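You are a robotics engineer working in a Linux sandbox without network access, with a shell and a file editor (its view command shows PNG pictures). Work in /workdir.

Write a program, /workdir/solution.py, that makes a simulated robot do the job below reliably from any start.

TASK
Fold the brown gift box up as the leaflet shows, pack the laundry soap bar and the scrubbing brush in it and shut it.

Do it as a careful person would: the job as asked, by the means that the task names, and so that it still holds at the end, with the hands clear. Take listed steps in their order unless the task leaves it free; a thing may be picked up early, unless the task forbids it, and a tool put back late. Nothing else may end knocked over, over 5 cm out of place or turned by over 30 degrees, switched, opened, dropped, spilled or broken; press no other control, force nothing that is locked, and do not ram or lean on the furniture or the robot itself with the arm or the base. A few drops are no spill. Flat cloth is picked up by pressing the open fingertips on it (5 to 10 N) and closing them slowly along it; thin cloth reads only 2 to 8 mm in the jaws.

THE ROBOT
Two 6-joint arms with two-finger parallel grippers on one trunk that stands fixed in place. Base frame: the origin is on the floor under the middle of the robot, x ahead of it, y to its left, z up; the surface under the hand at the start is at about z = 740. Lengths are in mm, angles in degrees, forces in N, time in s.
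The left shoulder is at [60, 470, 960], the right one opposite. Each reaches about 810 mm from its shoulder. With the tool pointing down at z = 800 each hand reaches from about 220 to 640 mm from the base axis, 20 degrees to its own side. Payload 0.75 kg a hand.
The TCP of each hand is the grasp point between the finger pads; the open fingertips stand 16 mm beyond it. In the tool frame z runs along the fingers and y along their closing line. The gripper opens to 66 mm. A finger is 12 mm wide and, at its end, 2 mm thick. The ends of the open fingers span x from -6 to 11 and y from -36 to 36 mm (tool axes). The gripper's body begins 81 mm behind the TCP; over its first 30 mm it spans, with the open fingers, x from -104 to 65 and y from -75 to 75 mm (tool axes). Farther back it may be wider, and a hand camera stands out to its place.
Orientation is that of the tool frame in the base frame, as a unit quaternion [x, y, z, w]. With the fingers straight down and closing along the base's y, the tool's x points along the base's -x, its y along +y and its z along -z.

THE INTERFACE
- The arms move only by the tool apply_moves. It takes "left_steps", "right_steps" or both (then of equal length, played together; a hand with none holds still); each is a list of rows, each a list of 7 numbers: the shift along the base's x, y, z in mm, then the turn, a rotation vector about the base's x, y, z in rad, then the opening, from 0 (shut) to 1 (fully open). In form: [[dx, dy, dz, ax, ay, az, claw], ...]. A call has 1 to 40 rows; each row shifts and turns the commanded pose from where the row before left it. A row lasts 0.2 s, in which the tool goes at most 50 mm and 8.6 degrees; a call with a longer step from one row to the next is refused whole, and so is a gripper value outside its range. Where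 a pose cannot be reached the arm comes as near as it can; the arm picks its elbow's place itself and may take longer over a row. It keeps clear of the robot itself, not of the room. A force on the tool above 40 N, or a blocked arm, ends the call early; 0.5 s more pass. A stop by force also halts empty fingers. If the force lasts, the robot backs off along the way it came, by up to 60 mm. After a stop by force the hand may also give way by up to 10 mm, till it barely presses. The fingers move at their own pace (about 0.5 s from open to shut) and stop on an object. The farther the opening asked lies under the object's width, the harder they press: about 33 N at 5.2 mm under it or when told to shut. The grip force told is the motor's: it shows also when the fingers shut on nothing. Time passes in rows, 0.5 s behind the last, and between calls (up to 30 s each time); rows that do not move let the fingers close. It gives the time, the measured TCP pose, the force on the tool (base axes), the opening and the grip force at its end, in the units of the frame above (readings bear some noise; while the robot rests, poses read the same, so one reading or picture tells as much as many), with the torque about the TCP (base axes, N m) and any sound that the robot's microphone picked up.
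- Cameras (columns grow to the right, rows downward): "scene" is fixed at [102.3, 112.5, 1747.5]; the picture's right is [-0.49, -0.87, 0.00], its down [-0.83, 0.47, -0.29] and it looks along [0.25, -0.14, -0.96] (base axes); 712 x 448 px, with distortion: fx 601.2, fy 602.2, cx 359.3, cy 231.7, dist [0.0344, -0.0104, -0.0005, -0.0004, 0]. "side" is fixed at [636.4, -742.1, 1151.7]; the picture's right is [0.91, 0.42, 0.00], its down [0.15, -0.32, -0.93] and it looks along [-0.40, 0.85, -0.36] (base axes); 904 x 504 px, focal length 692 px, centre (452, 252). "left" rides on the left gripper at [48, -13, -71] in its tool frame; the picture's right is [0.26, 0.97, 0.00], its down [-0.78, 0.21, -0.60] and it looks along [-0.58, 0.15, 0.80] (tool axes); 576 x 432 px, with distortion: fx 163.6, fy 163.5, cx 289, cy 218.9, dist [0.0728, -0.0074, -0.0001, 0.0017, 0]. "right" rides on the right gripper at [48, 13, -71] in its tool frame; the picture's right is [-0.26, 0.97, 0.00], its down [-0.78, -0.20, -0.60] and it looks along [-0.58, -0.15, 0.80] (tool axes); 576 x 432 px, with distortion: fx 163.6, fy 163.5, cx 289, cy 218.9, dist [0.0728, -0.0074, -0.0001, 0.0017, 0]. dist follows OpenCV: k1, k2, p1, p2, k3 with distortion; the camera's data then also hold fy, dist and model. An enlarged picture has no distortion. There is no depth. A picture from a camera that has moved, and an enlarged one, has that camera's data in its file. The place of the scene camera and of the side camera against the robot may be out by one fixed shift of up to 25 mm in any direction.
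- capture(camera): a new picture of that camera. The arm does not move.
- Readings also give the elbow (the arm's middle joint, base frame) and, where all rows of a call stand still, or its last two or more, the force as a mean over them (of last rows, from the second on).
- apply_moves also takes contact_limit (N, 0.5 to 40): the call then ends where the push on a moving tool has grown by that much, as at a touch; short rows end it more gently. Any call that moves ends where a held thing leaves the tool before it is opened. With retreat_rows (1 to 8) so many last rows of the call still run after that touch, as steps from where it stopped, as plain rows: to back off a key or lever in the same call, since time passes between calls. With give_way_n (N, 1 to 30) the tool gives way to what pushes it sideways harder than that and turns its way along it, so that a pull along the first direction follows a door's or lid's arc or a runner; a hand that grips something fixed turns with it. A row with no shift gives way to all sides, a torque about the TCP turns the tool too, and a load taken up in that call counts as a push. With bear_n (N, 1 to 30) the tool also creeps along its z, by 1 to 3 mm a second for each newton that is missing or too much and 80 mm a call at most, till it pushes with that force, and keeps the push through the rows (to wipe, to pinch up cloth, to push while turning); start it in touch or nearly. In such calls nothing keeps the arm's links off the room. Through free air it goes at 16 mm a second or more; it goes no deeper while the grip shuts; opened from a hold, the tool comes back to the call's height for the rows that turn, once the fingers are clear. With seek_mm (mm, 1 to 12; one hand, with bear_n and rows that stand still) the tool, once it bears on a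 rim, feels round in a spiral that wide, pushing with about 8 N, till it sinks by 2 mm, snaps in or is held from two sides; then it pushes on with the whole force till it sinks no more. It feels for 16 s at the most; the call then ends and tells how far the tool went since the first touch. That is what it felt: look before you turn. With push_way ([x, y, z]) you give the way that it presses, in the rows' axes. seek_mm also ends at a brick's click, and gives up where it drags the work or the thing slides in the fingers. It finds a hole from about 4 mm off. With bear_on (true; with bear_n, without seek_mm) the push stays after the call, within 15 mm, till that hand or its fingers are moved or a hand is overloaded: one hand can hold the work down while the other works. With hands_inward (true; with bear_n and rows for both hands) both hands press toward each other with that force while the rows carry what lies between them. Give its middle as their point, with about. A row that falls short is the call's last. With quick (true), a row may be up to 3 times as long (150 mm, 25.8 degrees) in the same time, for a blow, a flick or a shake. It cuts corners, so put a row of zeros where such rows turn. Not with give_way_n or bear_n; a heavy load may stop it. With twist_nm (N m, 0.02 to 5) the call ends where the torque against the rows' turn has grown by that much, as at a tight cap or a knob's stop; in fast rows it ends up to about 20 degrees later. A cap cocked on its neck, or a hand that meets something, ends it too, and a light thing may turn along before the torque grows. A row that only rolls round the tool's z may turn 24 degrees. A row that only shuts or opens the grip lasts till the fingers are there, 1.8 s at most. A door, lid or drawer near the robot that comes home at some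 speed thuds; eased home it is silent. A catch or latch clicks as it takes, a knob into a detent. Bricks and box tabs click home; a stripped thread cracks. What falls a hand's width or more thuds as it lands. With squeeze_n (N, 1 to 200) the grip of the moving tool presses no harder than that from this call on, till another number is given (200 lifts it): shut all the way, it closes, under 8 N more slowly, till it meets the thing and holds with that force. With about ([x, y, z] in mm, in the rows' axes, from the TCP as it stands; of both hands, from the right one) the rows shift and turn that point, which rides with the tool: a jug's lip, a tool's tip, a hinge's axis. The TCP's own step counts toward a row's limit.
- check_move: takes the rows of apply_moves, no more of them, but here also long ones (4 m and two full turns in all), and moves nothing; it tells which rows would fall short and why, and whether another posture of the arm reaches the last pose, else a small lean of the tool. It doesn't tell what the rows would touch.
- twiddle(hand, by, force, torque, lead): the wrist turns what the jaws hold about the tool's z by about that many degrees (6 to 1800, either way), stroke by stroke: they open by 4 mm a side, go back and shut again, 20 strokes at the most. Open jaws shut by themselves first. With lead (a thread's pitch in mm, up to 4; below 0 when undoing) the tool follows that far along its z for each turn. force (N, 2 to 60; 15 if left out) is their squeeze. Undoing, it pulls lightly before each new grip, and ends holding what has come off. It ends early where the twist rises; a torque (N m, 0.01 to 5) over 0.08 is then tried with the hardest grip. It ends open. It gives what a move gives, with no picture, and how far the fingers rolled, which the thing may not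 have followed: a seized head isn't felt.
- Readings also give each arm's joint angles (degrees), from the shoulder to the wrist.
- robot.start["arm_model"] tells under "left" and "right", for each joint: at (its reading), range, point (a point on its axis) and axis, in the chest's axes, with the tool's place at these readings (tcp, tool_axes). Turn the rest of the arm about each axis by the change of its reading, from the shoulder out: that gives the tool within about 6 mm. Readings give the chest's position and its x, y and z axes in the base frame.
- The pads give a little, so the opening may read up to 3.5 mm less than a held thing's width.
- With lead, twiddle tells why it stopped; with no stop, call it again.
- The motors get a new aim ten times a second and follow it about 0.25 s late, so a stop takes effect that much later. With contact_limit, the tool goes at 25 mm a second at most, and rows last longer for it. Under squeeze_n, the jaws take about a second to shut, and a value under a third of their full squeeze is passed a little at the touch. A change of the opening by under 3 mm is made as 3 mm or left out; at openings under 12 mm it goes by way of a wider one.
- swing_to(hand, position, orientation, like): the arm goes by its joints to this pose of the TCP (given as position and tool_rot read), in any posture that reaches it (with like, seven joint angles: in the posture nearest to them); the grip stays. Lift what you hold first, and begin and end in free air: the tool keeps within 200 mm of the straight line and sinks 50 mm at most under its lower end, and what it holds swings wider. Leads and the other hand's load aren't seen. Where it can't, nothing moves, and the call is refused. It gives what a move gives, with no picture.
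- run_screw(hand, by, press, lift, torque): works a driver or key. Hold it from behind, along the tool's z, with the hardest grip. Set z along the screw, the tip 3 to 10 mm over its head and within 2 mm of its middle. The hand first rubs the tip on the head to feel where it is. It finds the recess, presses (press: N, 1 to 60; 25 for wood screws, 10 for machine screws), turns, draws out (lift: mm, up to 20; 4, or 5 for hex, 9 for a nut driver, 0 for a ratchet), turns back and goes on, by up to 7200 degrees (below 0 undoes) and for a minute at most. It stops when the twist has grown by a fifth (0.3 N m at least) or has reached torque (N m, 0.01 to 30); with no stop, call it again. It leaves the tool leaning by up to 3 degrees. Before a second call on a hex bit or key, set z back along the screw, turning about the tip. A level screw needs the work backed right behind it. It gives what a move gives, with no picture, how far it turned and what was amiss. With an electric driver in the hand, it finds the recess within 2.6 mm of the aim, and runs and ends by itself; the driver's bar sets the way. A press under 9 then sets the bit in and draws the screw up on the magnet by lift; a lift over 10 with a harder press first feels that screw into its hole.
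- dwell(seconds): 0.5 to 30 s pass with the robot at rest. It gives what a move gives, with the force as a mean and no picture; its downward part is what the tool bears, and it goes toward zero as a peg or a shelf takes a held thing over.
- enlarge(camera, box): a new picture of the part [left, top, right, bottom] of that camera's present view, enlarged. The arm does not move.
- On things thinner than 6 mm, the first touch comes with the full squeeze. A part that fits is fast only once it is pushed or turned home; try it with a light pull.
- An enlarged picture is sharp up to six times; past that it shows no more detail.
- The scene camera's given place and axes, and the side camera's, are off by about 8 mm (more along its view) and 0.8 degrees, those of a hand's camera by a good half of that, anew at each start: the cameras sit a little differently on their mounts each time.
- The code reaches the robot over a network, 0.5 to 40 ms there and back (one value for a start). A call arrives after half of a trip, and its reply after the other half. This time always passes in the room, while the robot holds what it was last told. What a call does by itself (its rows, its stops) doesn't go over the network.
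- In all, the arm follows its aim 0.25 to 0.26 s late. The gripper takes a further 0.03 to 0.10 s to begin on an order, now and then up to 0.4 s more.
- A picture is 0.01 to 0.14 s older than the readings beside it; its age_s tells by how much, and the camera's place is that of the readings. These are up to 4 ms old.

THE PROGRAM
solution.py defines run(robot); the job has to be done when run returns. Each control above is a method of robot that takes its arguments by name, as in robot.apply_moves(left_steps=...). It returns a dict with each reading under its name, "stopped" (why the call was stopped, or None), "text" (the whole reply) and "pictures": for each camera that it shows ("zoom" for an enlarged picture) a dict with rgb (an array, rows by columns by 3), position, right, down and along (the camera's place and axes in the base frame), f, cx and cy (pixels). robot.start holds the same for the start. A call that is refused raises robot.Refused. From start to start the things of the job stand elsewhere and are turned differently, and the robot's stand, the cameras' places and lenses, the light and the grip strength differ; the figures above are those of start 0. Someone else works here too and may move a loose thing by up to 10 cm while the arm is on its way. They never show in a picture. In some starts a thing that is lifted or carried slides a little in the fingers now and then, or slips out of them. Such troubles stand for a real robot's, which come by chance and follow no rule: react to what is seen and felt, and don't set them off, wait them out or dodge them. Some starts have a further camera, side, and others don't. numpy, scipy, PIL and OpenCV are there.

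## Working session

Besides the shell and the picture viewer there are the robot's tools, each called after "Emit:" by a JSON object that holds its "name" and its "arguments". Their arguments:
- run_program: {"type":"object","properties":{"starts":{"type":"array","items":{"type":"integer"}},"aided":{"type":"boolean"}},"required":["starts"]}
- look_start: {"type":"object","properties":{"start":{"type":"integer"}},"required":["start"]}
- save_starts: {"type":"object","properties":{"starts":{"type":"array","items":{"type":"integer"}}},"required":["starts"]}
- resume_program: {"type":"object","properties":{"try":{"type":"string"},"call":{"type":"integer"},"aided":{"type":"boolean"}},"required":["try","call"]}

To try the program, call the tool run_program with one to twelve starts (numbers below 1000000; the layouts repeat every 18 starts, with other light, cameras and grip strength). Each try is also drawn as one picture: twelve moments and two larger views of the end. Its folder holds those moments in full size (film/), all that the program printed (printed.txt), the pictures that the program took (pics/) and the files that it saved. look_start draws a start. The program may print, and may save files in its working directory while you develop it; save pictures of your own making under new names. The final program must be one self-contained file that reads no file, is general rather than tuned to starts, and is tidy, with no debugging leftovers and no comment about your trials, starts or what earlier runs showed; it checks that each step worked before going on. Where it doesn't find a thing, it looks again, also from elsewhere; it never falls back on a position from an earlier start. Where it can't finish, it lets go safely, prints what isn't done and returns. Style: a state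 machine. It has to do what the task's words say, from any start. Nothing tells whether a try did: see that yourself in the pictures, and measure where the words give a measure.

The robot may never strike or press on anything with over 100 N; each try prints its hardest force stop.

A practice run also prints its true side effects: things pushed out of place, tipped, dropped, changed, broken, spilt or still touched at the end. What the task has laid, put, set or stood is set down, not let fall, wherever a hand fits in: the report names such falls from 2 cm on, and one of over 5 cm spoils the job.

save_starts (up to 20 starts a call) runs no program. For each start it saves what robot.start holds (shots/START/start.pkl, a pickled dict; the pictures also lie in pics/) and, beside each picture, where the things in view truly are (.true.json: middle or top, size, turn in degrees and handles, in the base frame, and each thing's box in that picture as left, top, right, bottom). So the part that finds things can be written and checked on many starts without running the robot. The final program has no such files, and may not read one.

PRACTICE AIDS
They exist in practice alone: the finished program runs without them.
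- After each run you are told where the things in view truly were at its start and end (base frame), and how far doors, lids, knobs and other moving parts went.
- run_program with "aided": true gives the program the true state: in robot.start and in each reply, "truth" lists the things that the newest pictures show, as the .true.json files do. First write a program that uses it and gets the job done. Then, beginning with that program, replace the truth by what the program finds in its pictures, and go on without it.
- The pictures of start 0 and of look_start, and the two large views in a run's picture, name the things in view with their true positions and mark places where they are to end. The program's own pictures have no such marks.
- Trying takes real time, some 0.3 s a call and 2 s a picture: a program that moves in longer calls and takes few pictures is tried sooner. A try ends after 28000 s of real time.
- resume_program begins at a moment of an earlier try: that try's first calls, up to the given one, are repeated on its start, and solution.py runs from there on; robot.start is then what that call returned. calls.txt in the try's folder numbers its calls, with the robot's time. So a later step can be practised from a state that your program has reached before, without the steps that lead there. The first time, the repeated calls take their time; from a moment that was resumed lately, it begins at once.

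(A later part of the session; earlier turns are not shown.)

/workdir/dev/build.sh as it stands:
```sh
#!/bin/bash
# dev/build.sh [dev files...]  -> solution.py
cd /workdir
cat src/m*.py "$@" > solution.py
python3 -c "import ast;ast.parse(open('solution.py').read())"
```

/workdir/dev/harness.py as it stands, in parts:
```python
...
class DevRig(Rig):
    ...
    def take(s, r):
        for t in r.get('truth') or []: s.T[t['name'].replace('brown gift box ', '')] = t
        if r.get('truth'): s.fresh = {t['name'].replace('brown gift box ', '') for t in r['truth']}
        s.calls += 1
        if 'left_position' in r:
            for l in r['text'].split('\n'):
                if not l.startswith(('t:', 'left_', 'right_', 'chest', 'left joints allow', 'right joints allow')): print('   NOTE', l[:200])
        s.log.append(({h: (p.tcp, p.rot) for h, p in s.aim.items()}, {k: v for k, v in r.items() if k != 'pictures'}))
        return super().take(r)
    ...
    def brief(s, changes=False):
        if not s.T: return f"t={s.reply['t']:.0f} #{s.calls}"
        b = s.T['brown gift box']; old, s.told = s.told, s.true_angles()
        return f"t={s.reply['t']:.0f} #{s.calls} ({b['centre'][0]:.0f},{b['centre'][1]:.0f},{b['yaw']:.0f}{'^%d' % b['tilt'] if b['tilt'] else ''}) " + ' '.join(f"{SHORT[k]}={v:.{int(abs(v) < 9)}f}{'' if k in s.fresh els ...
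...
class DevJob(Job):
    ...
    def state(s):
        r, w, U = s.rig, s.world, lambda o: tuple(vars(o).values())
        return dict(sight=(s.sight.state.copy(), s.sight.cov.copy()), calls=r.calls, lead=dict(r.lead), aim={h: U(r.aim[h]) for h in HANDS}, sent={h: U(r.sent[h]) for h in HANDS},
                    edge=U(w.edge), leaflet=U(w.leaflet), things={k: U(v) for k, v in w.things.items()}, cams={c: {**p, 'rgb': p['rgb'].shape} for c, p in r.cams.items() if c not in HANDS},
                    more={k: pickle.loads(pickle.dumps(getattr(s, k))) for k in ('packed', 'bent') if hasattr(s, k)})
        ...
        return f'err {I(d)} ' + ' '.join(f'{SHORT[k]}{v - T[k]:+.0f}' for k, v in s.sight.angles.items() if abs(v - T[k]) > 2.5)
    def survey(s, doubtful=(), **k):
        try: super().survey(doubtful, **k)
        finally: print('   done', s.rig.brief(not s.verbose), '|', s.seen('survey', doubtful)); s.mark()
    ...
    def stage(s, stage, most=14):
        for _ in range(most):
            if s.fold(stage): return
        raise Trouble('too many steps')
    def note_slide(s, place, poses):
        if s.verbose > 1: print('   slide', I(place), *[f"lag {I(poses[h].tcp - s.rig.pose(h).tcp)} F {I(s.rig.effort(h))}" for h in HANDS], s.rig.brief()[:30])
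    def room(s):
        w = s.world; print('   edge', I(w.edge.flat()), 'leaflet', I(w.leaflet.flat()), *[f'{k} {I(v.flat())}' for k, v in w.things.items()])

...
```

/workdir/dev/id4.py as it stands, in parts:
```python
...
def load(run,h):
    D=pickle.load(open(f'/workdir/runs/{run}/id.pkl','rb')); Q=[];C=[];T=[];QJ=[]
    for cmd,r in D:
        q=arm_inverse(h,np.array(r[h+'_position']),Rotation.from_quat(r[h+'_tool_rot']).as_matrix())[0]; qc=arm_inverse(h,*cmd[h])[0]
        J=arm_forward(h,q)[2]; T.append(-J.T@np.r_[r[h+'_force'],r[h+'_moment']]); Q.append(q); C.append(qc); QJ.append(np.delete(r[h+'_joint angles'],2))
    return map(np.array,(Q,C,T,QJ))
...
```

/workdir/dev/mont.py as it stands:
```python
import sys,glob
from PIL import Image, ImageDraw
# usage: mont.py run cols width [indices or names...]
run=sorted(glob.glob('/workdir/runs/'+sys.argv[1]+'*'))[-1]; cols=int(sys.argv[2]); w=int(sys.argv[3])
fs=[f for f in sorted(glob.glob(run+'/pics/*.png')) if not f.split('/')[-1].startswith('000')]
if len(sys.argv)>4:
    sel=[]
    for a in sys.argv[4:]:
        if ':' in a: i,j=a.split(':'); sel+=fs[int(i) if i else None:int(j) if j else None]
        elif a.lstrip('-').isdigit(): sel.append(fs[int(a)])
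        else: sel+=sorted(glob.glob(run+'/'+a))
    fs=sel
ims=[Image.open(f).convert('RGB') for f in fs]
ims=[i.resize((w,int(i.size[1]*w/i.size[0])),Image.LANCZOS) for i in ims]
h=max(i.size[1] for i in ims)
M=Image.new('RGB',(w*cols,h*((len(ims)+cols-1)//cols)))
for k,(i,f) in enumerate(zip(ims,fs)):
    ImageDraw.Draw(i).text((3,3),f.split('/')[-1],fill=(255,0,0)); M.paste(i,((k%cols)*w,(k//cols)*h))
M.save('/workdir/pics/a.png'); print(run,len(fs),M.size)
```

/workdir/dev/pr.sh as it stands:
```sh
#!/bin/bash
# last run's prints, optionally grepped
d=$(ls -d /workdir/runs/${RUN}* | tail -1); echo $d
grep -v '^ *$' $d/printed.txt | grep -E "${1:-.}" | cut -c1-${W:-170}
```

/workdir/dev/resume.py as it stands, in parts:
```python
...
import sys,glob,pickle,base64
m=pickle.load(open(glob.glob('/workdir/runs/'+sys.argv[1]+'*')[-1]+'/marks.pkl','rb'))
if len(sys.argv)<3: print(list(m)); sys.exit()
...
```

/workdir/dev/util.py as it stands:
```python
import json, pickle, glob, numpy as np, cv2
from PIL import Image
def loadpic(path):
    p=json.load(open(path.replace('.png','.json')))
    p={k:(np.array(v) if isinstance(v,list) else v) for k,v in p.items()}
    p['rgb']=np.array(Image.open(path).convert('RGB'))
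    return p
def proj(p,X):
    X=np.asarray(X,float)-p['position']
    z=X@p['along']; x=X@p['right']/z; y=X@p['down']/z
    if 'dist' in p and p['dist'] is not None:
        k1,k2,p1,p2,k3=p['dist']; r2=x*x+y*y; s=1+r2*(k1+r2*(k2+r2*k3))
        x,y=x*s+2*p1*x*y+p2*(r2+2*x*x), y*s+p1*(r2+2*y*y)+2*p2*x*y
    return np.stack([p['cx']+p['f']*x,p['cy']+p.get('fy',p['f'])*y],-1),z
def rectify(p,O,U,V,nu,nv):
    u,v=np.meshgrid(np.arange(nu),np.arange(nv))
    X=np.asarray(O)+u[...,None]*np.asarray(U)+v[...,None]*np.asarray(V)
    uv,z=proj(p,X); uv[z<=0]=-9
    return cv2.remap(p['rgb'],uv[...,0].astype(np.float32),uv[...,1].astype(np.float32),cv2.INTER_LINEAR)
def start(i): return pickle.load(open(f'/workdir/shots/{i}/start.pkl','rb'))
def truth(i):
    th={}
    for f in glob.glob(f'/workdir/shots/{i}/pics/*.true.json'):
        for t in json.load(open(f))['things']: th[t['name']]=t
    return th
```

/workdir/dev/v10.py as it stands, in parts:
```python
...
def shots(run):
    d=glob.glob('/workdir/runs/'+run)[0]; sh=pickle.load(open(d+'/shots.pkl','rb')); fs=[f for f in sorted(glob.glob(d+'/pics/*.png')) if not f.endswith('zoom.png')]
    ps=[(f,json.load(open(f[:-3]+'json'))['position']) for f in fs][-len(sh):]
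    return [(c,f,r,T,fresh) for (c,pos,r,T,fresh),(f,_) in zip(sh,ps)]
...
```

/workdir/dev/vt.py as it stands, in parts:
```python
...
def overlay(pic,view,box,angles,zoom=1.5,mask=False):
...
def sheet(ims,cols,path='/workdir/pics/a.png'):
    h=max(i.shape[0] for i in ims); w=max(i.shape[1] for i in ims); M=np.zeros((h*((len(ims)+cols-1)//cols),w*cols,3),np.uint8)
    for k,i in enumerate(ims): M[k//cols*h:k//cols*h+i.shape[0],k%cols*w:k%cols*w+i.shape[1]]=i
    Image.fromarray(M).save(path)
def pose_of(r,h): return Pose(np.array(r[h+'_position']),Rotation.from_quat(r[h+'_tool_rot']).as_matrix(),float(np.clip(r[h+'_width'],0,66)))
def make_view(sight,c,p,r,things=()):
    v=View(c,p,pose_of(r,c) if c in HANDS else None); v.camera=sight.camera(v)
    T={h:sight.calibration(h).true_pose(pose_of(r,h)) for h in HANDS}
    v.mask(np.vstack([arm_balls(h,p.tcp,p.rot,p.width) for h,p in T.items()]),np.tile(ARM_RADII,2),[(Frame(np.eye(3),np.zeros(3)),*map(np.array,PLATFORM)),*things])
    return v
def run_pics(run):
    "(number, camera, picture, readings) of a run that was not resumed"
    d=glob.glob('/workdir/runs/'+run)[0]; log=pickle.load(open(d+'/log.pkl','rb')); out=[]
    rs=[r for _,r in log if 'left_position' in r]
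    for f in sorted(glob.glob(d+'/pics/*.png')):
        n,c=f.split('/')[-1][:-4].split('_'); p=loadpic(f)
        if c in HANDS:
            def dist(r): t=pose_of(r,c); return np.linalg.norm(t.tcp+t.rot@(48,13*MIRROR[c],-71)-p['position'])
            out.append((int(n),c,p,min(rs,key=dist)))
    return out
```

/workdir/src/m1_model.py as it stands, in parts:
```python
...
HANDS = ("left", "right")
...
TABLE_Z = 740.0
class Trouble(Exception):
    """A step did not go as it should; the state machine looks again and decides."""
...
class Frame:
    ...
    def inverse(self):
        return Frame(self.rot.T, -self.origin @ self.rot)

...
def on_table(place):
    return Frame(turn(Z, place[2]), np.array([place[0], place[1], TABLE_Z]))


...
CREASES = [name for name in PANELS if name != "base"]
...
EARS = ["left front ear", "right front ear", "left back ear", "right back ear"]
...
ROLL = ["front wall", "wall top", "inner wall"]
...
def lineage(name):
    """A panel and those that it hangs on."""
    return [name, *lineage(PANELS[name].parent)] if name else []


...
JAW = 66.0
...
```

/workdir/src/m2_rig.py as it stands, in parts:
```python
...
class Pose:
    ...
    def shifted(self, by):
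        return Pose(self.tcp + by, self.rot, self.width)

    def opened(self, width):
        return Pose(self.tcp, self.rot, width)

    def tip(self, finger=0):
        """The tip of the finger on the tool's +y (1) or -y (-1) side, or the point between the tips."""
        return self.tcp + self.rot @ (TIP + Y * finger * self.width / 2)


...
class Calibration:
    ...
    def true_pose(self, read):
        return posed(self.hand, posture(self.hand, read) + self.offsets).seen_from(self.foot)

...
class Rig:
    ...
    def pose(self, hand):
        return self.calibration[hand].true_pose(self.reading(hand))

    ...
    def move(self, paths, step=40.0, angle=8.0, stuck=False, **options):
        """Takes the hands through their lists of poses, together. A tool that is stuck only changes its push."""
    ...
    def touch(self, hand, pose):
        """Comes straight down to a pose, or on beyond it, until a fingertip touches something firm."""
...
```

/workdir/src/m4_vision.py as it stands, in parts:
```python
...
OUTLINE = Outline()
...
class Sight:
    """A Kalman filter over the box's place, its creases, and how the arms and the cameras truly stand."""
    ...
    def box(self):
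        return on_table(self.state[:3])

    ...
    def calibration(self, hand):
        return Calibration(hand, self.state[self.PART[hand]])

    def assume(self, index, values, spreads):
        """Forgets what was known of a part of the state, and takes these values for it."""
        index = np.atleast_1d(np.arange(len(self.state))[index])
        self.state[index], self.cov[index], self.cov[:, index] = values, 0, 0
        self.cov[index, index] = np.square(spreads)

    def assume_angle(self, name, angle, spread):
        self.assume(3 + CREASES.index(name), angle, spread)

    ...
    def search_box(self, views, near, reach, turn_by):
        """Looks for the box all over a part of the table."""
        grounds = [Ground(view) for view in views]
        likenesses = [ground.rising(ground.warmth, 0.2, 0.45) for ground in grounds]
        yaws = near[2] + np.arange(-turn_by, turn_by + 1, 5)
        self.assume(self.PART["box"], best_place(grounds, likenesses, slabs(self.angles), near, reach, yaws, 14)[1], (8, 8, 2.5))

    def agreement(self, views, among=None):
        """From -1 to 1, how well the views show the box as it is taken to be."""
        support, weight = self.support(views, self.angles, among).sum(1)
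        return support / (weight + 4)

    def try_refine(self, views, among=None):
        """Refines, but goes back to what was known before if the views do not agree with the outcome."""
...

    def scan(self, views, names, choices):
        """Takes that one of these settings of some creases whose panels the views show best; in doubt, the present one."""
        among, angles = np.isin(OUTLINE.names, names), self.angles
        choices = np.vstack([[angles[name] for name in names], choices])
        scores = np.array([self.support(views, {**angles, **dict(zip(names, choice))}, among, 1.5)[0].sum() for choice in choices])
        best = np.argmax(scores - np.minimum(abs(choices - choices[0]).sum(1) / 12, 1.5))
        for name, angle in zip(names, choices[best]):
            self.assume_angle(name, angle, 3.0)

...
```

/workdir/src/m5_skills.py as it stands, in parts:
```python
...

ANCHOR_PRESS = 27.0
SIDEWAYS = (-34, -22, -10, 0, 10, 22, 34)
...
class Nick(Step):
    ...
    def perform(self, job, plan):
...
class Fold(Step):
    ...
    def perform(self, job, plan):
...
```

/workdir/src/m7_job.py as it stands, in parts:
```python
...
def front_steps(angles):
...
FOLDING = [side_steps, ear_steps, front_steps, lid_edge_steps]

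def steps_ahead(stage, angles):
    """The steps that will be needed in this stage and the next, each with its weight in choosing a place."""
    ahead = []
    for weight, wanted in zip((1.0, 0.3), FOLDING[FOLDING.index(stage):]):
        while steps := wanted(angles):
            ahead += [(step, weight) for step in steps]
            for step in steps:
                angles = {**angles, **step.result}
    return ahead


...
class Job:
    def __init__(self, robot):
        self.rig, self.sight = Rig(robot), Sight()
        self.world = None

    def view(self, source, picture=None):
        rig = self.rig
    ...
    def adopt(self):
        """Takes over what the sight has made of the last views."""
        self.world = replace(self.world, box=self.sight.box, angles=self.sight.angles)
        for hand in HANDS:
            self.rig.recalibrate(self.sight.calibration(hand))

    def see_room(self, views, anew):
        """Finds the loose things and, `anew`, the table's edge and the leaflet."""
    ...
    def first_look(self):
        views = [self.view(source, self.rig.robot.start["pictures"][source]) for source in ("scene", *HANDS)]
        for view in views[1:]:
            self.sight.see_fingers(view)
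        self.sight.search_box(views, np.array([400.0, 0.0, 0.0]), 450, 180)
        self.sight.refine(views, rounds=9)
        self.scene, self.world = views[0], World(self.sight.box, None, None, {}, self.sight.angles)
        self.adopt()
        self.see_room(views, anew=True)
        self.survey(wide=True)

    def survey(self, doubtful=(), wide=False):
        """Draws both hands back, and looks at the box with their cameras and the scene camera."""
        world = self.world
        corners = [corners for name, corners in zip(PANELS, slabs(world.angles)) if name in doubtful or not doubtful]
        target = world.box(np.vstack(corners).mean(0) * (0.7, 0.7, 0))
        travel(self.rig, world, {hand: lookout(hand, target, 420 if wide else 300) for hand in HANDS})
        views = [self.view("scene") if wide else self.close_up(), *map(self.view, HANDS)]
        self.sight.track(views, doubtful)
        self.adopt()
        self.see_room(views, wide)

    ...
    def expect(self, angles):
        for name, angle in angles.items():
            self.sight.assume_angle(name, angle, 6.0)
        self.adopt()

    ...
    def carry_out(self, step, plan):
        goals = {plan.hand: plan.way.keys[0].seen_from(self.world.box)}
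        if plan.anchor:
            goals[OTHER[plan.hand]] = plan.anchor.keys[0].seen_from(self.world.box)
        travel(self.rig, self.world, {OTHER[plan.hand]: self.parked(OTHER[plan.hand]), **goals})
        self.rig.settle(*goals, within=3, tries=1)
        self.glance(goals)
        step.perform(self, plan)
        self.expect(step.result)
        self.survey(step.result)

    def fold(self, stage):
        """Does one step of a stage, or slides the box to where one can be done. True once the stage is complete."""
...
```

Emit:
{"name": "run_program", "arguments": {"starts": [15], "aided": true}}

```text
start 15: the program ran to its end; ended at 82 s after 71 calls; force stops 1, the hardest at 40 N; side effects: gift box is still touched; gift box right side is still touched; picture: runs/044_start15/film.png
truly, at the start (base frame, mm): brown gift box middle [398.0, 58.0, 741.0], turned 38.0 degrees; laundry soap bar middle [357.0, -330.0, 754.0], turned 12.0 degrees; brown gift box inside top [397.0, 60.0, 743.0], turned 38.0 degrees; scrubbing brush middle [336.0, -225.0, 755.0], turned 8.0 degrees; brown gift box back wall middle [333.0, 141.0, 741.0], turned to -0.0 degrees (shut 90.0, open 0.0); brown gift box left back ear middle [240.0, 65.0, 741.0], turned to 0.0 degrees (shut 90.0, open 0.0); brown gift box left side middle [303.0, -16.0, 741.0], turned to 0.0 degrees (shut 90.0, open 0.0); brown gift box lid middle [271.0, 220.0, 741.0], turned to -0.0 degrees (shut 90.0, open 0.0); brown gift box right back ear middle [429.0, 213.0, 741.0], turned to 0.0 degrees (shut 90.0, open 0.0); brown gift box right side middle [493.0, 133.0, 741.0], turned to -0.0 degrees (shut 90.0, open 0.0); brown gift box left lid wing middle [184.0, 156.0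, 741.0], turned to 0.0 degrees (shut 90.0, open 0.0); brown gift box left front ear middle [367.0, -96.0, 741.0], turned to -0.0 degrees (shut 90.0, open 0.0); brown gift box front wall middle [463.0, -24.0, 741.0], turned to -0.0 degrees (shut 90.0, open 0.0); brown gift box right lid wing middle [355.0, 290.0, 741.0], turned to 0.0 degrees (shut 90.0, open 0.0); brown gift box wall top middle [483.0, -50.0, 741.0], turned to -0.0 degrees (shut 90.0, open 0.0); brown gift box right front ear middle [556.0, 52.0, 741.0], turned to -0.0 degrees (shut 90.0, open 0.0)
truly, at the end (base frame, mm): brown gift box middle [379.0, 42.0, 742.0], turned 40.0 degrees; laundry soap bar middle [357.0, -330.0, 754.0], turned 12.0 degrees; brown gift box inside top [378.0, 43.0, 743.0], turned 40.0 degrees; scrubbing brush middle [336.0, -225.0, 755.0], turned 8.0 degrees; brown gift box right side middle [458.0, 109.0, 768.0], turned to 66.1 degrees (shut 90.0, open 0.0); brown gift box right back ear middle [391.0, 187.0, 768.0], turned to 0.0 degrees (shut 90.0, open 0.0); brown gift box back wall middle [311.0, 122.0, 742.0], turned to -0.0 degrees (shut 90.0, open 0.0); brown gift box left side middle [288.0, -36.0, 747.0], turned to 10.4 degrees (shut 90.0, open 0.0); brown gift box left back ear middle [222.0, 42.0, 747.0], turned to 0.0 degrees (shut 90.0, open 0.0); brown gift box right front ear middle [524.0, 31.0, 768.0], turned to 0.0 degrees (shut 90.0, open 0.0); brown gift box front wall middle [448.0, -38.0, 742.0], turned to 0.0 degrees (shut 90.0, open 0.0); brown gift box lid middle [246.0, 198.0, 742.0], turned to -0.1 degrees (shut 90.0, open 0.0); brown gift box left front ear middle [355.0, -114.0, 747.0], turned to 0.0 degrees (shut 90.0, open 0.0); brown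 gift box right lid wing middle [326.0, 271.0, 742.0], turned to -0.0 degrees (shut 90.0, open 0.0); brown gift box left lid wing middle [161.0, 130.0, 741.0], turned to 0.0 degrees (shut 90.0, open 0.0); brown gift box wall top middle [468.0, -62.0, 742.0], turned to -0.0 degrees (shut 90.0, open 0.0)
truly, parts that move: brown gift box back wall turns from 90 (shut) to 0 (open) degrees: -0 at the start, -0 to 0.5 on the way, -0 at the end; brown gift box left back ear turns from 90 (shut) to 0 (open) degrees: 0 at the start, 0 to 0 on the way, 0 at the end; brown gift box left side turns from 90 (shut) to 0 (open) degrees: 0 at the start, 0 to 32.9 on the way, 10.4 at the end; brown gift box lid turns from 90 (shut) to 0 (open) degrees: -0 at the start, -0.1 to -0 on the way, -0.1 at the end; brown gift box right back ear turns from 90 (shut) to 0 (open) degrees: 0 at the start, 0 to 0 on the way, 0 at the end; brown gift box right side turns from 90 (shut) to 0 (open) degrees: -0 at the start, -0 to 78.9 on the way, 66.1 at the end; brown gift box left lid wing turns from 90 (shut) to 0 (open) degrees: 0 at the start, 0 to 0 on the way, 0 at the end; brown gift box left front ear turns from 90 (shut) to 0 (open) degrees: -0 at the start, -0 to -0 on the way, 0 at the end
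```

```bash
cd /workdir; dev/pr.sh; tail -12 runs/044_start15/calls.txt | cut -c1-200; dev/mont.py 044 3 560 '*' 2>&1 | tail -1; ls runs/044_start15/pics | head -12
```

```text
/workdir/runs/044_start15
   done t=4 #4 (398,58,38)  | err -3,-0,-0 
   edge 228,0,0 leaflet 684,-12,10 soap bar 352,-332,12 brush 328,-228,6
== Nick right side left cost 0.2
   done t=33 #28 (398,57,38) rs=12? | err -4,-1,-0 bw+7 l+8 lf+41 rlw+65
== Nick left side left cost 0.2
   done t=63 #53 (400,57,38) ls=10 | err -5,-2,-0 bw+10 l+3 lf+41 rlw+65
== Fold right side left cost 0.7
   NOTE stops so far: 1, the hardest at 40 N
   NOTE stopped in row 2 (right hand): the force on the tool passed its limit at 40 N (the readings are from after the stop); the commanded pose is now the measured one
linspace(self.start + 12, reach, int((reach - self.start) / 26) + 2)])
    ~~~~~~~~~~^^^^^^^^^^^^^^^^^^^^^^^^^^^^^^^^^^^^^^^^^^^^^^^^^^^^^^^^^^^^^^^^^^^^^^^^^^^^^^^^^^^^^^^^^^^^^^^^^^^
  File "solution.py", line 1355, in sweep
    job.rig.follow(plan.hand, path, most=6, note=job.note)
    ~~~~~~~~~~~~~~^^^^^^^^^^^^^^^^^^^^^^^^^^^^^^^^^^^^^^^^
  File "solution.py", line 461, in follow
    self.go(hand, self.sprung(hand, pose, force + extra), step=step)
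    ~~~~~~~^^^^^^^^^^^^^^^^^^^^^^^^^^^^^^^^^^^^^^^^^^^^^^^^^^^^^^^^^
  File "solution.py", line 429, in go
    self.move({hand: poses}, **options)
    ~~~~~~~~~^^^^^^^^^^^^^^^^^^^^^^^^^^
  File "solution.py", line 426, in move
    raise Trouble(reply["stopped"])
<run_path>.Trouble: stopped in row 2 (right hand): the force on the tool passed its limit at 40 N (the readings are from after the stop); the commanded pose is now the me
END t=82 #71 (380,43,40) ls=10 rs=67
60 71.6 s apply_moves
61 72.3 s apply_moves
62 73.0 s apply_moves
63 73.8 s apply_moves
64 75.2 s apply_moves
65 75.9 s apply_moves
66 77.4 s apply_moves
67 78.1 s apply_moves
68 79.1 s apply_moves
69 80.0 s apply_moves
70 80.9 s apply_moves
71 82.2 s apply_moves
bash: line 327: dev/mont.py: Permission denied
000_left.json
000_left.png
000_right.json
000_right.png
000_scene.json
000_scene.png
000_side.json
000_side.png
002_scene.json
002_scene.png
003_left.json
003_left.png
```

```bash
cd /workdir/dev; cat > sv.py <<'E'
# usage: sv.py RUN k [k..]  : overlays of the k-th look ; importable helpers
from vt import *
def looks(run): return pickle.load(open(sorted(glob.glob('/workdir/runs/'+run+'*'))[-1]+'/shots.pkl','rb'))
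def rebuild(L,after=False):
    S=Sight(); S.state,S.cov=L['before'][0].copy(),L['before'][1].copy()
    if after: S.state=L['after'].copy()
    P=[{**p,'rgb':cv2.imdecode(p['rgb'],1)} for c,p,r in L['views']][-3:]
    return S,P,[make_view(S,c,p,r) for (c,_,r),p in zip(L['views'][-3:],P)]
def true_state(L):
    T=L['truth']; b=T['brown gift box']; return np.array([*b['centre'][:2],b['yaw']]),{n:T[n]['now'] if n in T else 0 for n in CREASES}
if __name__=='__main__':
    Ls=looks(sys.argv[1]); ims=[]; print([(k,L['tag'][0],L['calls']) for k,L in enumerate(Ls)])
    for k in sys.argv[2:]:
        S,P,V=rebuild(Ls[int(k)],True); row=[overlay(p,v,S.box,S.angles,432/p['rgb'].shape[0],True) for p,v in zip(P,V)]
        ims+=row+[row[0]*0]*(3-len(row))
    if ims: sheet(ims,3)
E
python3 sv.py 044 0 2
```

```text
[(0, 's', 4), (1, 'g', 6), (2, 's', 28), (3, 'g', 30), (4, 's', 53), (5, 'g', 57)]
```

View /workdir/pics/a.png

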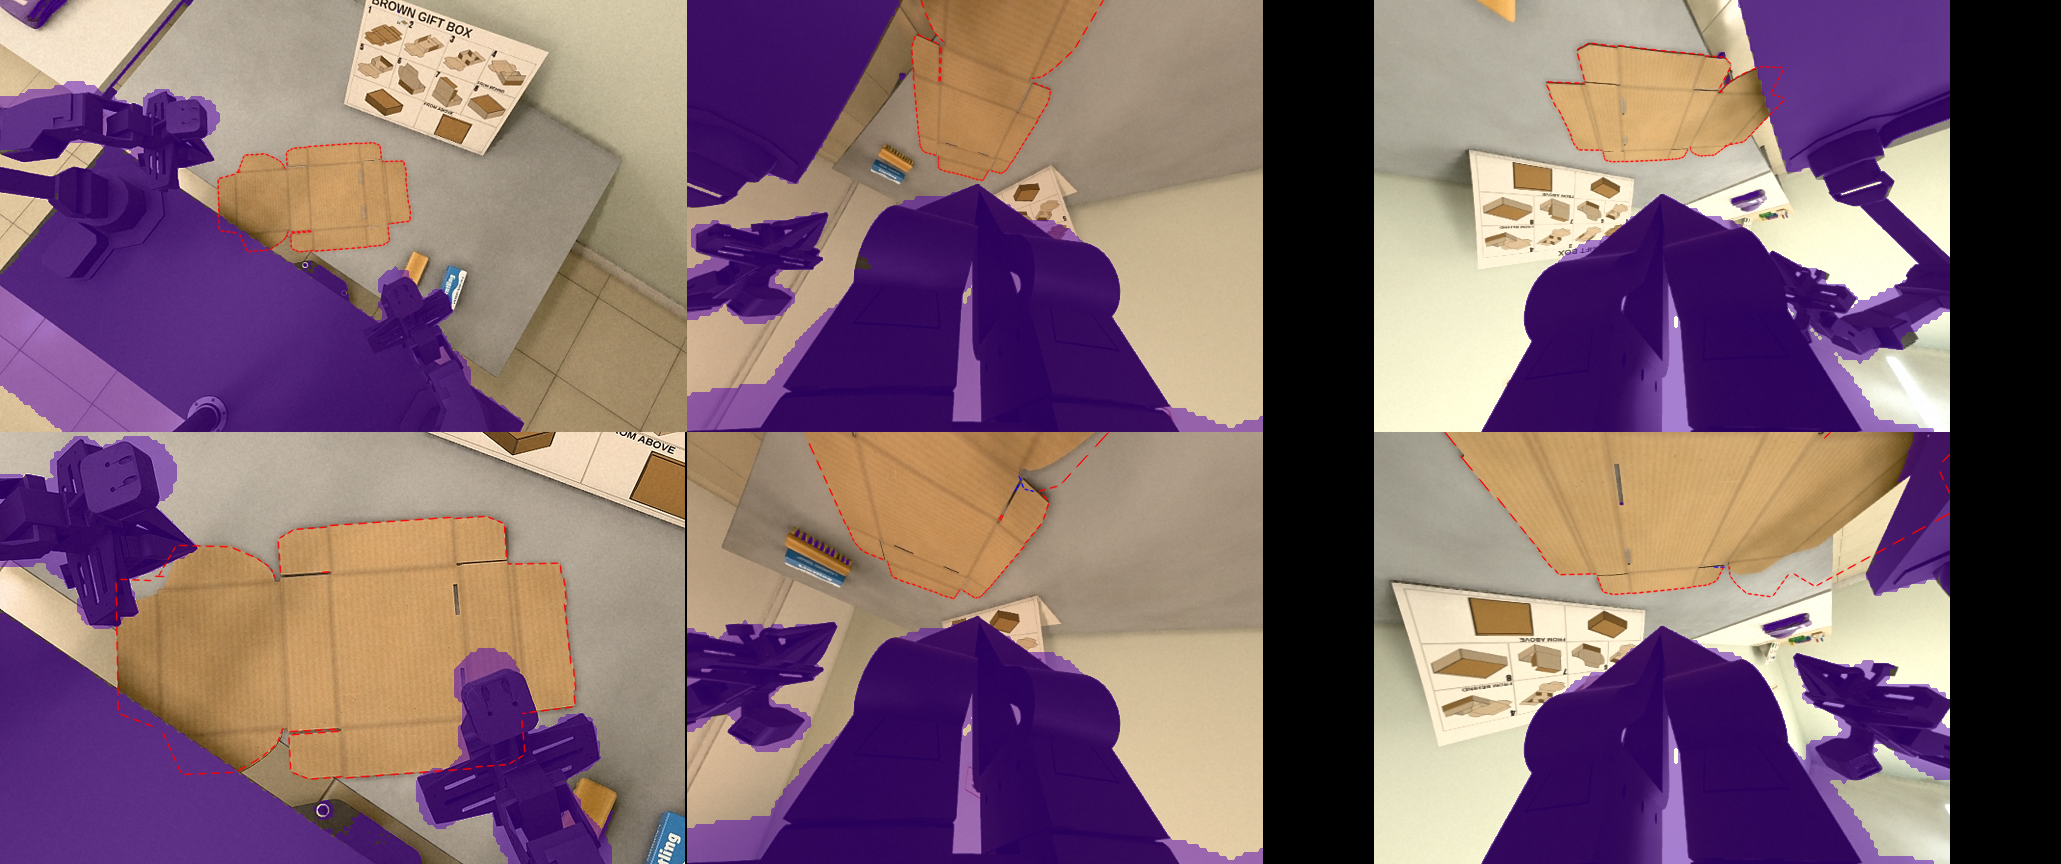

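```bash
cd /workdir; python3 - <<'E'
p='src/m4_vision.py'; s=open(p).read()
a=s.index('    def scan(self')
s=s[:a]+'''    def scan(self, views, among, names, choices, margin):
        """Takes that one of these settings of some creases which the views show best, by a margin over the present one."""
        angles = self.angles
        choices = np.vstack([[angles[name] for name in names], choices])
        scores = np.array([self.support(views, {**angles, **dict(zip(names, choice))}, among, 1.5)[0].sum() for choice in choices])
        best = np.argmax(scores - margin * np.minimum(abs(choices - choices[0]).sum(1) / 15, 1))
        if best:
            for name, angle in zip(names, choices[best]):
                self.assume_angle(name, angle, 3.0)

    def track(self, views, doubtful):
        """Finds the box in new views, and the angles of the creases named and of any others that do not fit."""
        def carried(creases):
            return OUTLINE.carries[:, np.isin(CREASES, list(creases))].any(1)

        place = self.state[:3].copy()
        self.assume(self.PART["box"], place, (5, 5, 2.5))
        for reach, turn_by in ((40, 15), (170, 45), (500, 180), (None, None)):
            if self.try_refine(views, ~carried(doubtful)):
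                break
            if reach is None:
                self.assume(self.PART["box"], place, (5, 5, 2.5))
                raise Trouble("the box is not to be seen")
            self.search_box(views, place, reach, turn_by)
        for name in CREASES:
            among = carried([name]) & ~carried(other for other in doubtful if name in lineage(other)[1:])
            support, weight = self.support(views, self.angles, among, 1.5).sum(1)
            if name == "wall top" or not (name in doubtful or support < 0.2 * weight - 1):
                continue
            names, choices = [name], np.arange(-48 if name in EARS else 0, 121, 3)[:, None]
            if name == "inner wall":
                names, choices = ROLL[1:], [(part * bend, bend - part * bend) for bend in range(0, 181, 5) for part in (0.1, 0.3, 0.5)]
            self.scan(views, among, names, choices, 1.5 if name in doubtful else 5.0)
        if not self.try_refine(views):
            raise Trouble("the box does not look as it should")
'''
open(p,'w').write(s)
E
cd dev; cat > rt.py <<'E'
# usage: rt.py RUN.. : replays the surveys of runs with the present tracker (each from the true angles of the look before)
from sv import *
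for run in sys.argv[1:]:
  Ls=looks(run)
  for k,L in enumerate(Ls):
    if L['tag']!='survey' or len(L['views'])<3: continue
    S,P,V=rebuild(L); tp,ta=true_state(L); t=time.time()
    if k:
        old=true_state(Ls[k-1])[1]
        for j,n in enumerate(CREASES):
            if n not in L['doubtful']: S.state[3+j]=old[n]
    try: S.track(V,L['doubtful'])
    except Trouble as e: print(e)
    print(k,(S.state[:3]-tp).round(),f'{S.agreement(V):.2f}',*[f"{''.join(w[0] for w in n.split())}{ta[n]:.0f}{a-ta[n]:+.0f}" for n,a in S.angles.items() if abs(a-ta[n])>2 or n in L['doubtful']],f'{time.time()-t:.1f}s')
E
timeout 200 python3 rt.py 044; cat > lg.py <<'E'
# usage: lg.py RUN first last : tips and efforts in the (true) box frame
from vt import *
d=sorted(glob.glob('/workdir/runs/'+sys.argv[1]+'*'))[-1]; log=pickle.load(open(d+'/log.pkl','rb')); m=pickle.load(open(d+'/marks.pkl','rb'))
I=lambda v:','.join(f'{x:.0f}' for x in v); S=Sight(); S.state=m[max(m)]['sight'][0]; T={}; box=None; old={}
n0=len(open(d+'/calls.txt').readlines())-len(log)+1
for n,(aim,r) in enumerate(log,n0):
    for t in r.get('truth') or []: T[t['name'].replace('brown gift box ','')]=t
    if int(sys.argv[2])<=n<=int(sys.argv[3]) and 'left_position' in r:
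        b=T['brown gift box']; box=box or on_table([*b['centre'][:2],b['yaw']]); inv=box.inverse(); line=f'{n} '
        for h in (sys.argv[4:] or HANDS):
            p=S.calibration(h).true_pose(pose_of(r,h)); line+=f"{h[0]} tip {I(inv(p.tip()))} w{p.width:.0f} aim {I(inv.rot@(aim[h][0]-p.tcp))} F {I(-inv.rot@r[h+'_force'])} | "
        a={k:T[k]['now'] for k in CREASES if k in T}
        print(line,I(inv(b['centre'])[:2]),b['yaw'],*[f"{''.join(w[0] for w in k.split())}={v:.0f}" for k,v in a.items() if abs(v-old.get(k,0))>.6]); old=a
E
python3 lg.py 044 58 71
```

```text
0 [-3. -0. -0.] 0.84 0.2s
2 [-5. -1. -0.] 0.78 rs12+1 0.3s
4 [-5. -2. -0.] 0.76 ls10-2 0.3s
58 l tip 140,51,105 w30 aim -1,-0,0 F 3,-4,-0 | r tip -77,53,14 w0 aim 1,-0,-2 F -0,-0,-2 |  0,0 38.0 ls=10 rs=12
59 l tip 140,51,105 w30 aim -1,-0,0 F 3,-5,-1 | r tip -77,55,2 w0 aim 2,-1,0 F 2,2,-5 |  0,0 38.0
60 l tip 140,51,105 w30 aim -1,-0,0 F 3,-4,-0 | r tip -76,55,1 w0 aim 1,-2,-3 F 7,3,-8 |  1,1 38.0
61 l tip 140,51,105 w30 aim -1,-0,0 F 3,-5,-2 | r tip -76,55,1 w0 aim -13,-14,-31 F 3,1,-24 |  1,1 38.0
62 l tip 140,51,105 w30 aim -1,-0,0 F 4,-4,-0 | r tip -75,55,1 w0 aim -13,-19,-35 F 4,1,-31 |  1,1 38.0
63 l tip 140,51,105 w30 aim -1,-0,0 F 3,-5,-0 | r tip -75,55,1 w0 aim -9,-20,-30 F 6,1,-26 |  1,1 38.0
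64 l tip 142,53,16 w30 aim 1,-0,-0 F 4,-6,-2 | r tip -75,55,1 w0 aim -10,-20,-30 F 3,-1,-27 |  1,0 38.0
65 l tip 144,53,14 w30 aim -2,0,1 F 4,-5,-3 | r tip -75,55,1 w0 aim -10,-20,-30 F 4,-0,-26 |  1,0 38.0
66 l tip 116,51,16 w31 aim -22,-7,1 F -10,7,3 | r tip -75,55,1 w0 aim -10,-20,-30 F 3,-2,-28 |  1,0 38.0 rs=26
67 l tip 112,53,24 w31 aim -17,-5,2 F -8,9,5 | r tip -75,55,1 w0 aim -10,-20,-30 F 2,-1,-25 |  2,1 38.0 rs=34
68 l tip 104,55,37 w31 aim -11,-4,4 F -8,9,4 | r tip -75,56,1 w0 aim -10,-21,-30 F 2,-1,-25 |  3,3 39.0 rs=47
69 l tip 99,57,49 w31 aim -15,-6,4 F -8,8,5 | r tip -74,56,2 w0 aim -10,-21,-31 F 5,0,-29 |  4,3 39.0 rs=53
70 l tip 83,56,54 w31 aim -19,-6,4 F -7,6,4 | r tip -75,56,2 w0 aim -10,-21,-31 F 2,-2,-24 |  3,3 39.0 rs=79
71 l tip 69,56,53 w30 aim -24,-5,0 F 2,-6,-0 | r tip -74,57,2 w0 aim -10,-22,-31 F -3,-1,-1 |  -24,1 40.0 rs=67
```

```bash
cd /workdir; python3 - <<'E'
p='src/m7_job.py'; s=open(p).read()
s=s.replace('''        self.world = None

''','''        self.world = self.scene = None
        self.doubtful = []

''',1)
s=s.replace('''    def survey(self, doubtful=(), wide=False):''','''    def survey(self, wide=False):''')
s=s.replace('''        world = self.world
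        corners = [corners''','''        world, doubtful = self.world, self.doubtful
        corners = [corners''')
s=s.replace('''        self.adopt()
        self.see_room(views, wide)
''','''        self.doubtful = []
        self.adopt()
        self.see_room(views, wide)
''')
s=s.replace('''        step.perform(self, plan)
        self.expect(step.result)
        self.survey(step.result)
''','''        self.doubtful = list(step.result)
        step.perform(self, plan)
        self.expect(step.result)
        self.survey()

    def withdraw(self):
        """Takes the load off both hands, and draws them back and up from whatever they touch."""
        rig, paths = self.rig, {}
        for hand in HANDS:
            here = rig.pose(hand)
            if here.tcp[2] < TABLE_Z + 170:
                here = here.opened(min(JAW, here.width + 10) if here.width > 2 else 0)
                back = here.shifted(Z * 12 - here.rot[:, 2] * 30)
                paths[hand] = [here, here, back, back.shifted(Z * 70)]
        if paths:
            rig.move(paths, step=15, squeeze_n=200)

    def recover(self):
        self.withdraw()
        self.survey()
''')
open(p,'w').write(s)
p='dev/harness.py'; s=open(p).read()
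s=s.replace('''    def survey(s, doubtful=(), **k):
        try: super().survey(doubtful, **k)''','''    def survey(s, **k):
        doubtful = list(s.doubtful)
        try: super().survey(**k)''')
s=s.replace('''            if s.fold(stage): return
''','''            try:
                if s.fold(stage): return
            except Trouble as e:
                print('   TROUBLE', str(e)[:90], s.rig.brief(True)); s.recover()
''')
s=s.replace("if not l.startswith(('t:',","if not l.startswith(('stop', 't:',")
open(p,'w').write(s)
E
sed -i 's/^ANCHOR_PRESS = 27.0/ANCHOR_PRESS = 22.0/' src/m5_skills.py
cat > dev/t1.py <<'E'

def main(job):
    job.first_look(); job.room()
    for stage in FOLDING[:2]:
        job.stage(stage, 10)
    job.stage(lambda a: front_steps(a) if a['front wall'] < 25 else [], 6)
E
sed -i 's/^def steps_ahead(stage, angles):/def steps_ahead(stage, angles):/; s/FOLDING\[FOLDING.index(stage):\]/FOLDING[FOLDING.index(stage) if stage in FOLDING else 2:]/' src/m7_job.py
dev/build.sh dev/harness.py dev/t1.py
```

```text
(no output)
```

Emit:
{"name": "run_program", "arguments": {"starts": [15], "aided": true}}

```text
start 15: the program ran to its end; ended at 493 s after 394 calls; force stops 0; side effects: none; picture: runs/045_start15/film.png
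truly, at the start (base frame, mm): brown gift box middle [398.0, 58.0, 741.0], turned 38.0 degrees; laundry soap bar middle [357.0, -330.0, 754.0], turned 12.0 degrees; brown gift box inside top [397.0, 60.0, 743.0], turned 38.0 degrees; scrubbing brush middle [336.0, -225.0, 755.0], turned 8.0 degrees; brown gift box back wall middle [333.0, 141.0, 741.0], turned to -0.0 degrees (shut 90.0, open 0.0); brown gift box left back ear middle [240.0, 65.0, 741.0], turned to 0.0 degrees (shut 90.0, open 0.0); brown gift box left side middle [303.0, -16.0, 741.0], turned to 0.0 degrees (shut 90.0, open 0.0); brown gift box lid middle [271.0, 220.0, 741.0], turned to -0.0 degrees (shut 90.0, open 0.0); brown gift box right back ear middle [429.0, 213.0, 741.0], turned to 0.0 degrees (shut 90.0, open 0.0); brown gift box right side middle [493.0, 133.0, 741.0], turned to -0.0 degrees (shut 90.0, open 0.0); brown gift box left lid wing middle [184.0, 156.0, 741.0], turned to 0.0 degrees (shut 90.0, open 0.0); brown gift box left front ear middle [367.0, -96.0, 741.0], turned to -0.0 degrees (shut 90.0, open 0.0); brown gift box front wall middle [463.0, -24.0, 741.0], turned to -0.0 degrees (shut 90.0, open 0.0); brown gift box right lid wing middle [355.0, 290.0, 741.0], turned to 0.0 degrees (shut 90.0, open 0.0); brown gift box wall top middle [483.0, -50.0, 741.0], turned to -0.0 degrees (shut 90.0, open 0.0); brown gift box right front ear middle [556.0, 52.0, 741.0], turned to -0.0 degrees (shut 90.0, open 0.0)
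truly, at the end (base frame, mm): brown gift box middle [441.0, 51.0, 742.0], turned 36.0 degrees; laundry soap bar middle [357.0, -330.0, 754.0], turned 12.0 degrees; brown gift box inside top [440.0, 53.0, 743.0], turned 36.0 degrees; scrubbing brush middle [336.0, -225.0, 755.0], turned 8.0 degrees; brown gift box left back ear middle [295.0, 70.0, 766.0], turned to -9.7 degrees (shut 90.0, open 0.0); brown gift box left lid wing middle [230.0, 154.0, 742.0], turned to 0.0 degrees (shut 90.0, open 0.0); brown gift box lid middle [319.0, 216.0, 741.0], turned to 0.0 degrees (shut 90.0, open 0.0); brown gift box back wall middle [379.0, 136.0, 741.0], turned to -0.0 degrees (shut 90.0, open 0.0); brown gift box right back ear middle [446.0, 159.0, 773.0], turned to 69.9 degrees (shut 90.0, open 0.0); brown gift box lid flap middle [263.0, 293.0, 741.0], turned to -0.0 degrees (shut 90.0, open 0.0); brown gift box left front ear middle [428.0, -56.0, 779.0], turned to 79.9 degrees (shut 90.0, open 0.0); brown gift box left side middle [359.0, -9.0, 768.0], turned to 68.7 degrees (shut 90.0, open 0.0); brown gift box right lid wing middle [405.0, 284.0, 742.0], turned to 0.0 degrees (shut 90.0, open 0.0); brown gift box right side middle [518.0, 108.0, 770.0], turned to 82.3 degrees (shut 90.0, open 0.0); brown gift box front wall middle [504.0, -33.0, 742.0], turned to 0.0 degrees (shut 90.0, open 0.0); brown gift box wall top middle [523.0, -59.0, 742.0], turned to 0.0 degrees (shut 90.0, open 0.0)
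truly, parts that move: brown gift box back wall turns from 90 (shut) to 0 (open) degrees: -0 at the start, -0 to 0.7 on the way, -0 at the end; brown gift box left back ear turns from 90 (shut) to 0 (open) degrees: 0 at the start, -29.8 to 0 on the way, -9.7 at the end; brown gift box left side turns from 90 (shut) to 0 (open) degrees: 0 at the start, 0 to 149.5 on the way, 68.7 at the end; brown gift box lid turns from 90 (shut) to 0 (open) degrees: -0 at the start, -0.1 to 0.1 on the way, 0 at the end; brown gift box right back ear turns from 90 (shut) to 0 (open) degrees: 0 at the start, -77.7 to 133.8 on the way, 69.9 at the end; brown gift box right side turns from 90 (shut) to 0 (open) degrees: -0 at the start, -0 to 161.2 on the way, 82.3 at the end; brown gift box left lid wing turns from 90 (shut) to 0 (open) degrees: 0 at the start, 0 to 0 on the way, 0 at the end; brown gift box left front ear turns from 90 (shut) to 0 (open) degrees: -0 at the start, -29.6 to 148.6 on the way, 79.9 at the end
```

```bash
cd /workdir; dev/pr.sh
```

```text
/workdir/runs/045_start15
   done t=4 #4 (398,58,38)  | err -3,-0,-0 
   edge 228,0,0 leaflet 684,-12,10 soap bar 352,-332,12 brush 332,-228,9
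== Nick right side left cost 0.2
   done t=34 #30 (398,58,38) rs=12? | err -4,-2,-0 
== Nick left side left cost 0.2
   done t=66 #56 (399,58,38) ls=10 | err -5,-2,-0 
== Fold right side left cost 0.6
   done t=103 #86 (400,64,39) rs=87? rfe=-37? rbe=-37 | err -5,-3,-0 
== Fold left side right cost 2.0
   done t=136 #117 (406,63,40)  | err -6,-3,-0 
== Fold left side right cost 2.1
   done t=169 #148 (416,66,41) ls=70 lfe=-6.9 lbe=-6.8 | err -7,-3,-0 
== Fold left side right cost 1.3
   done t=198 #174 (417,64,41) ls=86 lfe=-12 lbe=-12 | err -6,-2,-1 
== TuckEar left front ear right cost 1.3
   done t=230 #198 (418,63,41) ls=70 lfe=71 | err -7,-2,-1 
== TuckEar left front ear right cost 1.3
   done t=259 #220 (421,61,41) ls=69 lfe=73 lbe=-10 | err -7,-2,-1 
== TuckEar right back ear left cost 1.3
   done t=295 #246 (429,64,38) rs=82? rbe=70 | err -9,-3,-0 
== TuckEar left front ear right cost 1.3
   done t=323 #267 (430,62,38) lfe=74 | err -8,-2,-1 
== TuckEar left front ear right cost 1.4
   done t=352 #288 (432,61,37) lfe=75 | err -9,-2,0 wt-3
== TuckEar left front ear right cost 1.3
   done t=380 #309 (434,59,37) ls=70 | err -8,-2,0 wt-3
== TuckEar left front ear right cost 1.3
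   done t=408 #330 (436,57,37) ls=69 | err -9,-2,-0 wt-3
== TuckEar left front ear right cost 1.3
   done t=436 #351 (437,56,37) lfe=77 | err -9,-2,-0 wt-4 iw+3
== TuckEar left front ear right cost 1.3
   done t=464 #372 (439,54,37) lfe=77 | err -9,-1,-1 wt-4 iw+3
== TuckEar left front ear right cost 1.3
   done t=492 #394 (441,51,36) lfe=80 | err -9,-1,0 wt-4 iw+3
Traceback (most recent call last):
  File "solution.py", line 1940, in run
    try: main(job)
         ~~~~^^^^^
  File "solution.py", line 1950, in main
    job.stage(stage, 10)
    ~~~~~~~~~^^^^^^^^^^^
  File "solution.py", line 1932, in stage
    raise Trouble('too many steps')
<run_path>.Trouble: too many steps
END t=492 #394 (441,51,36) ls=69 lfe=80 lbe=-10 rs=82 rfe=-37? rbe=70
```

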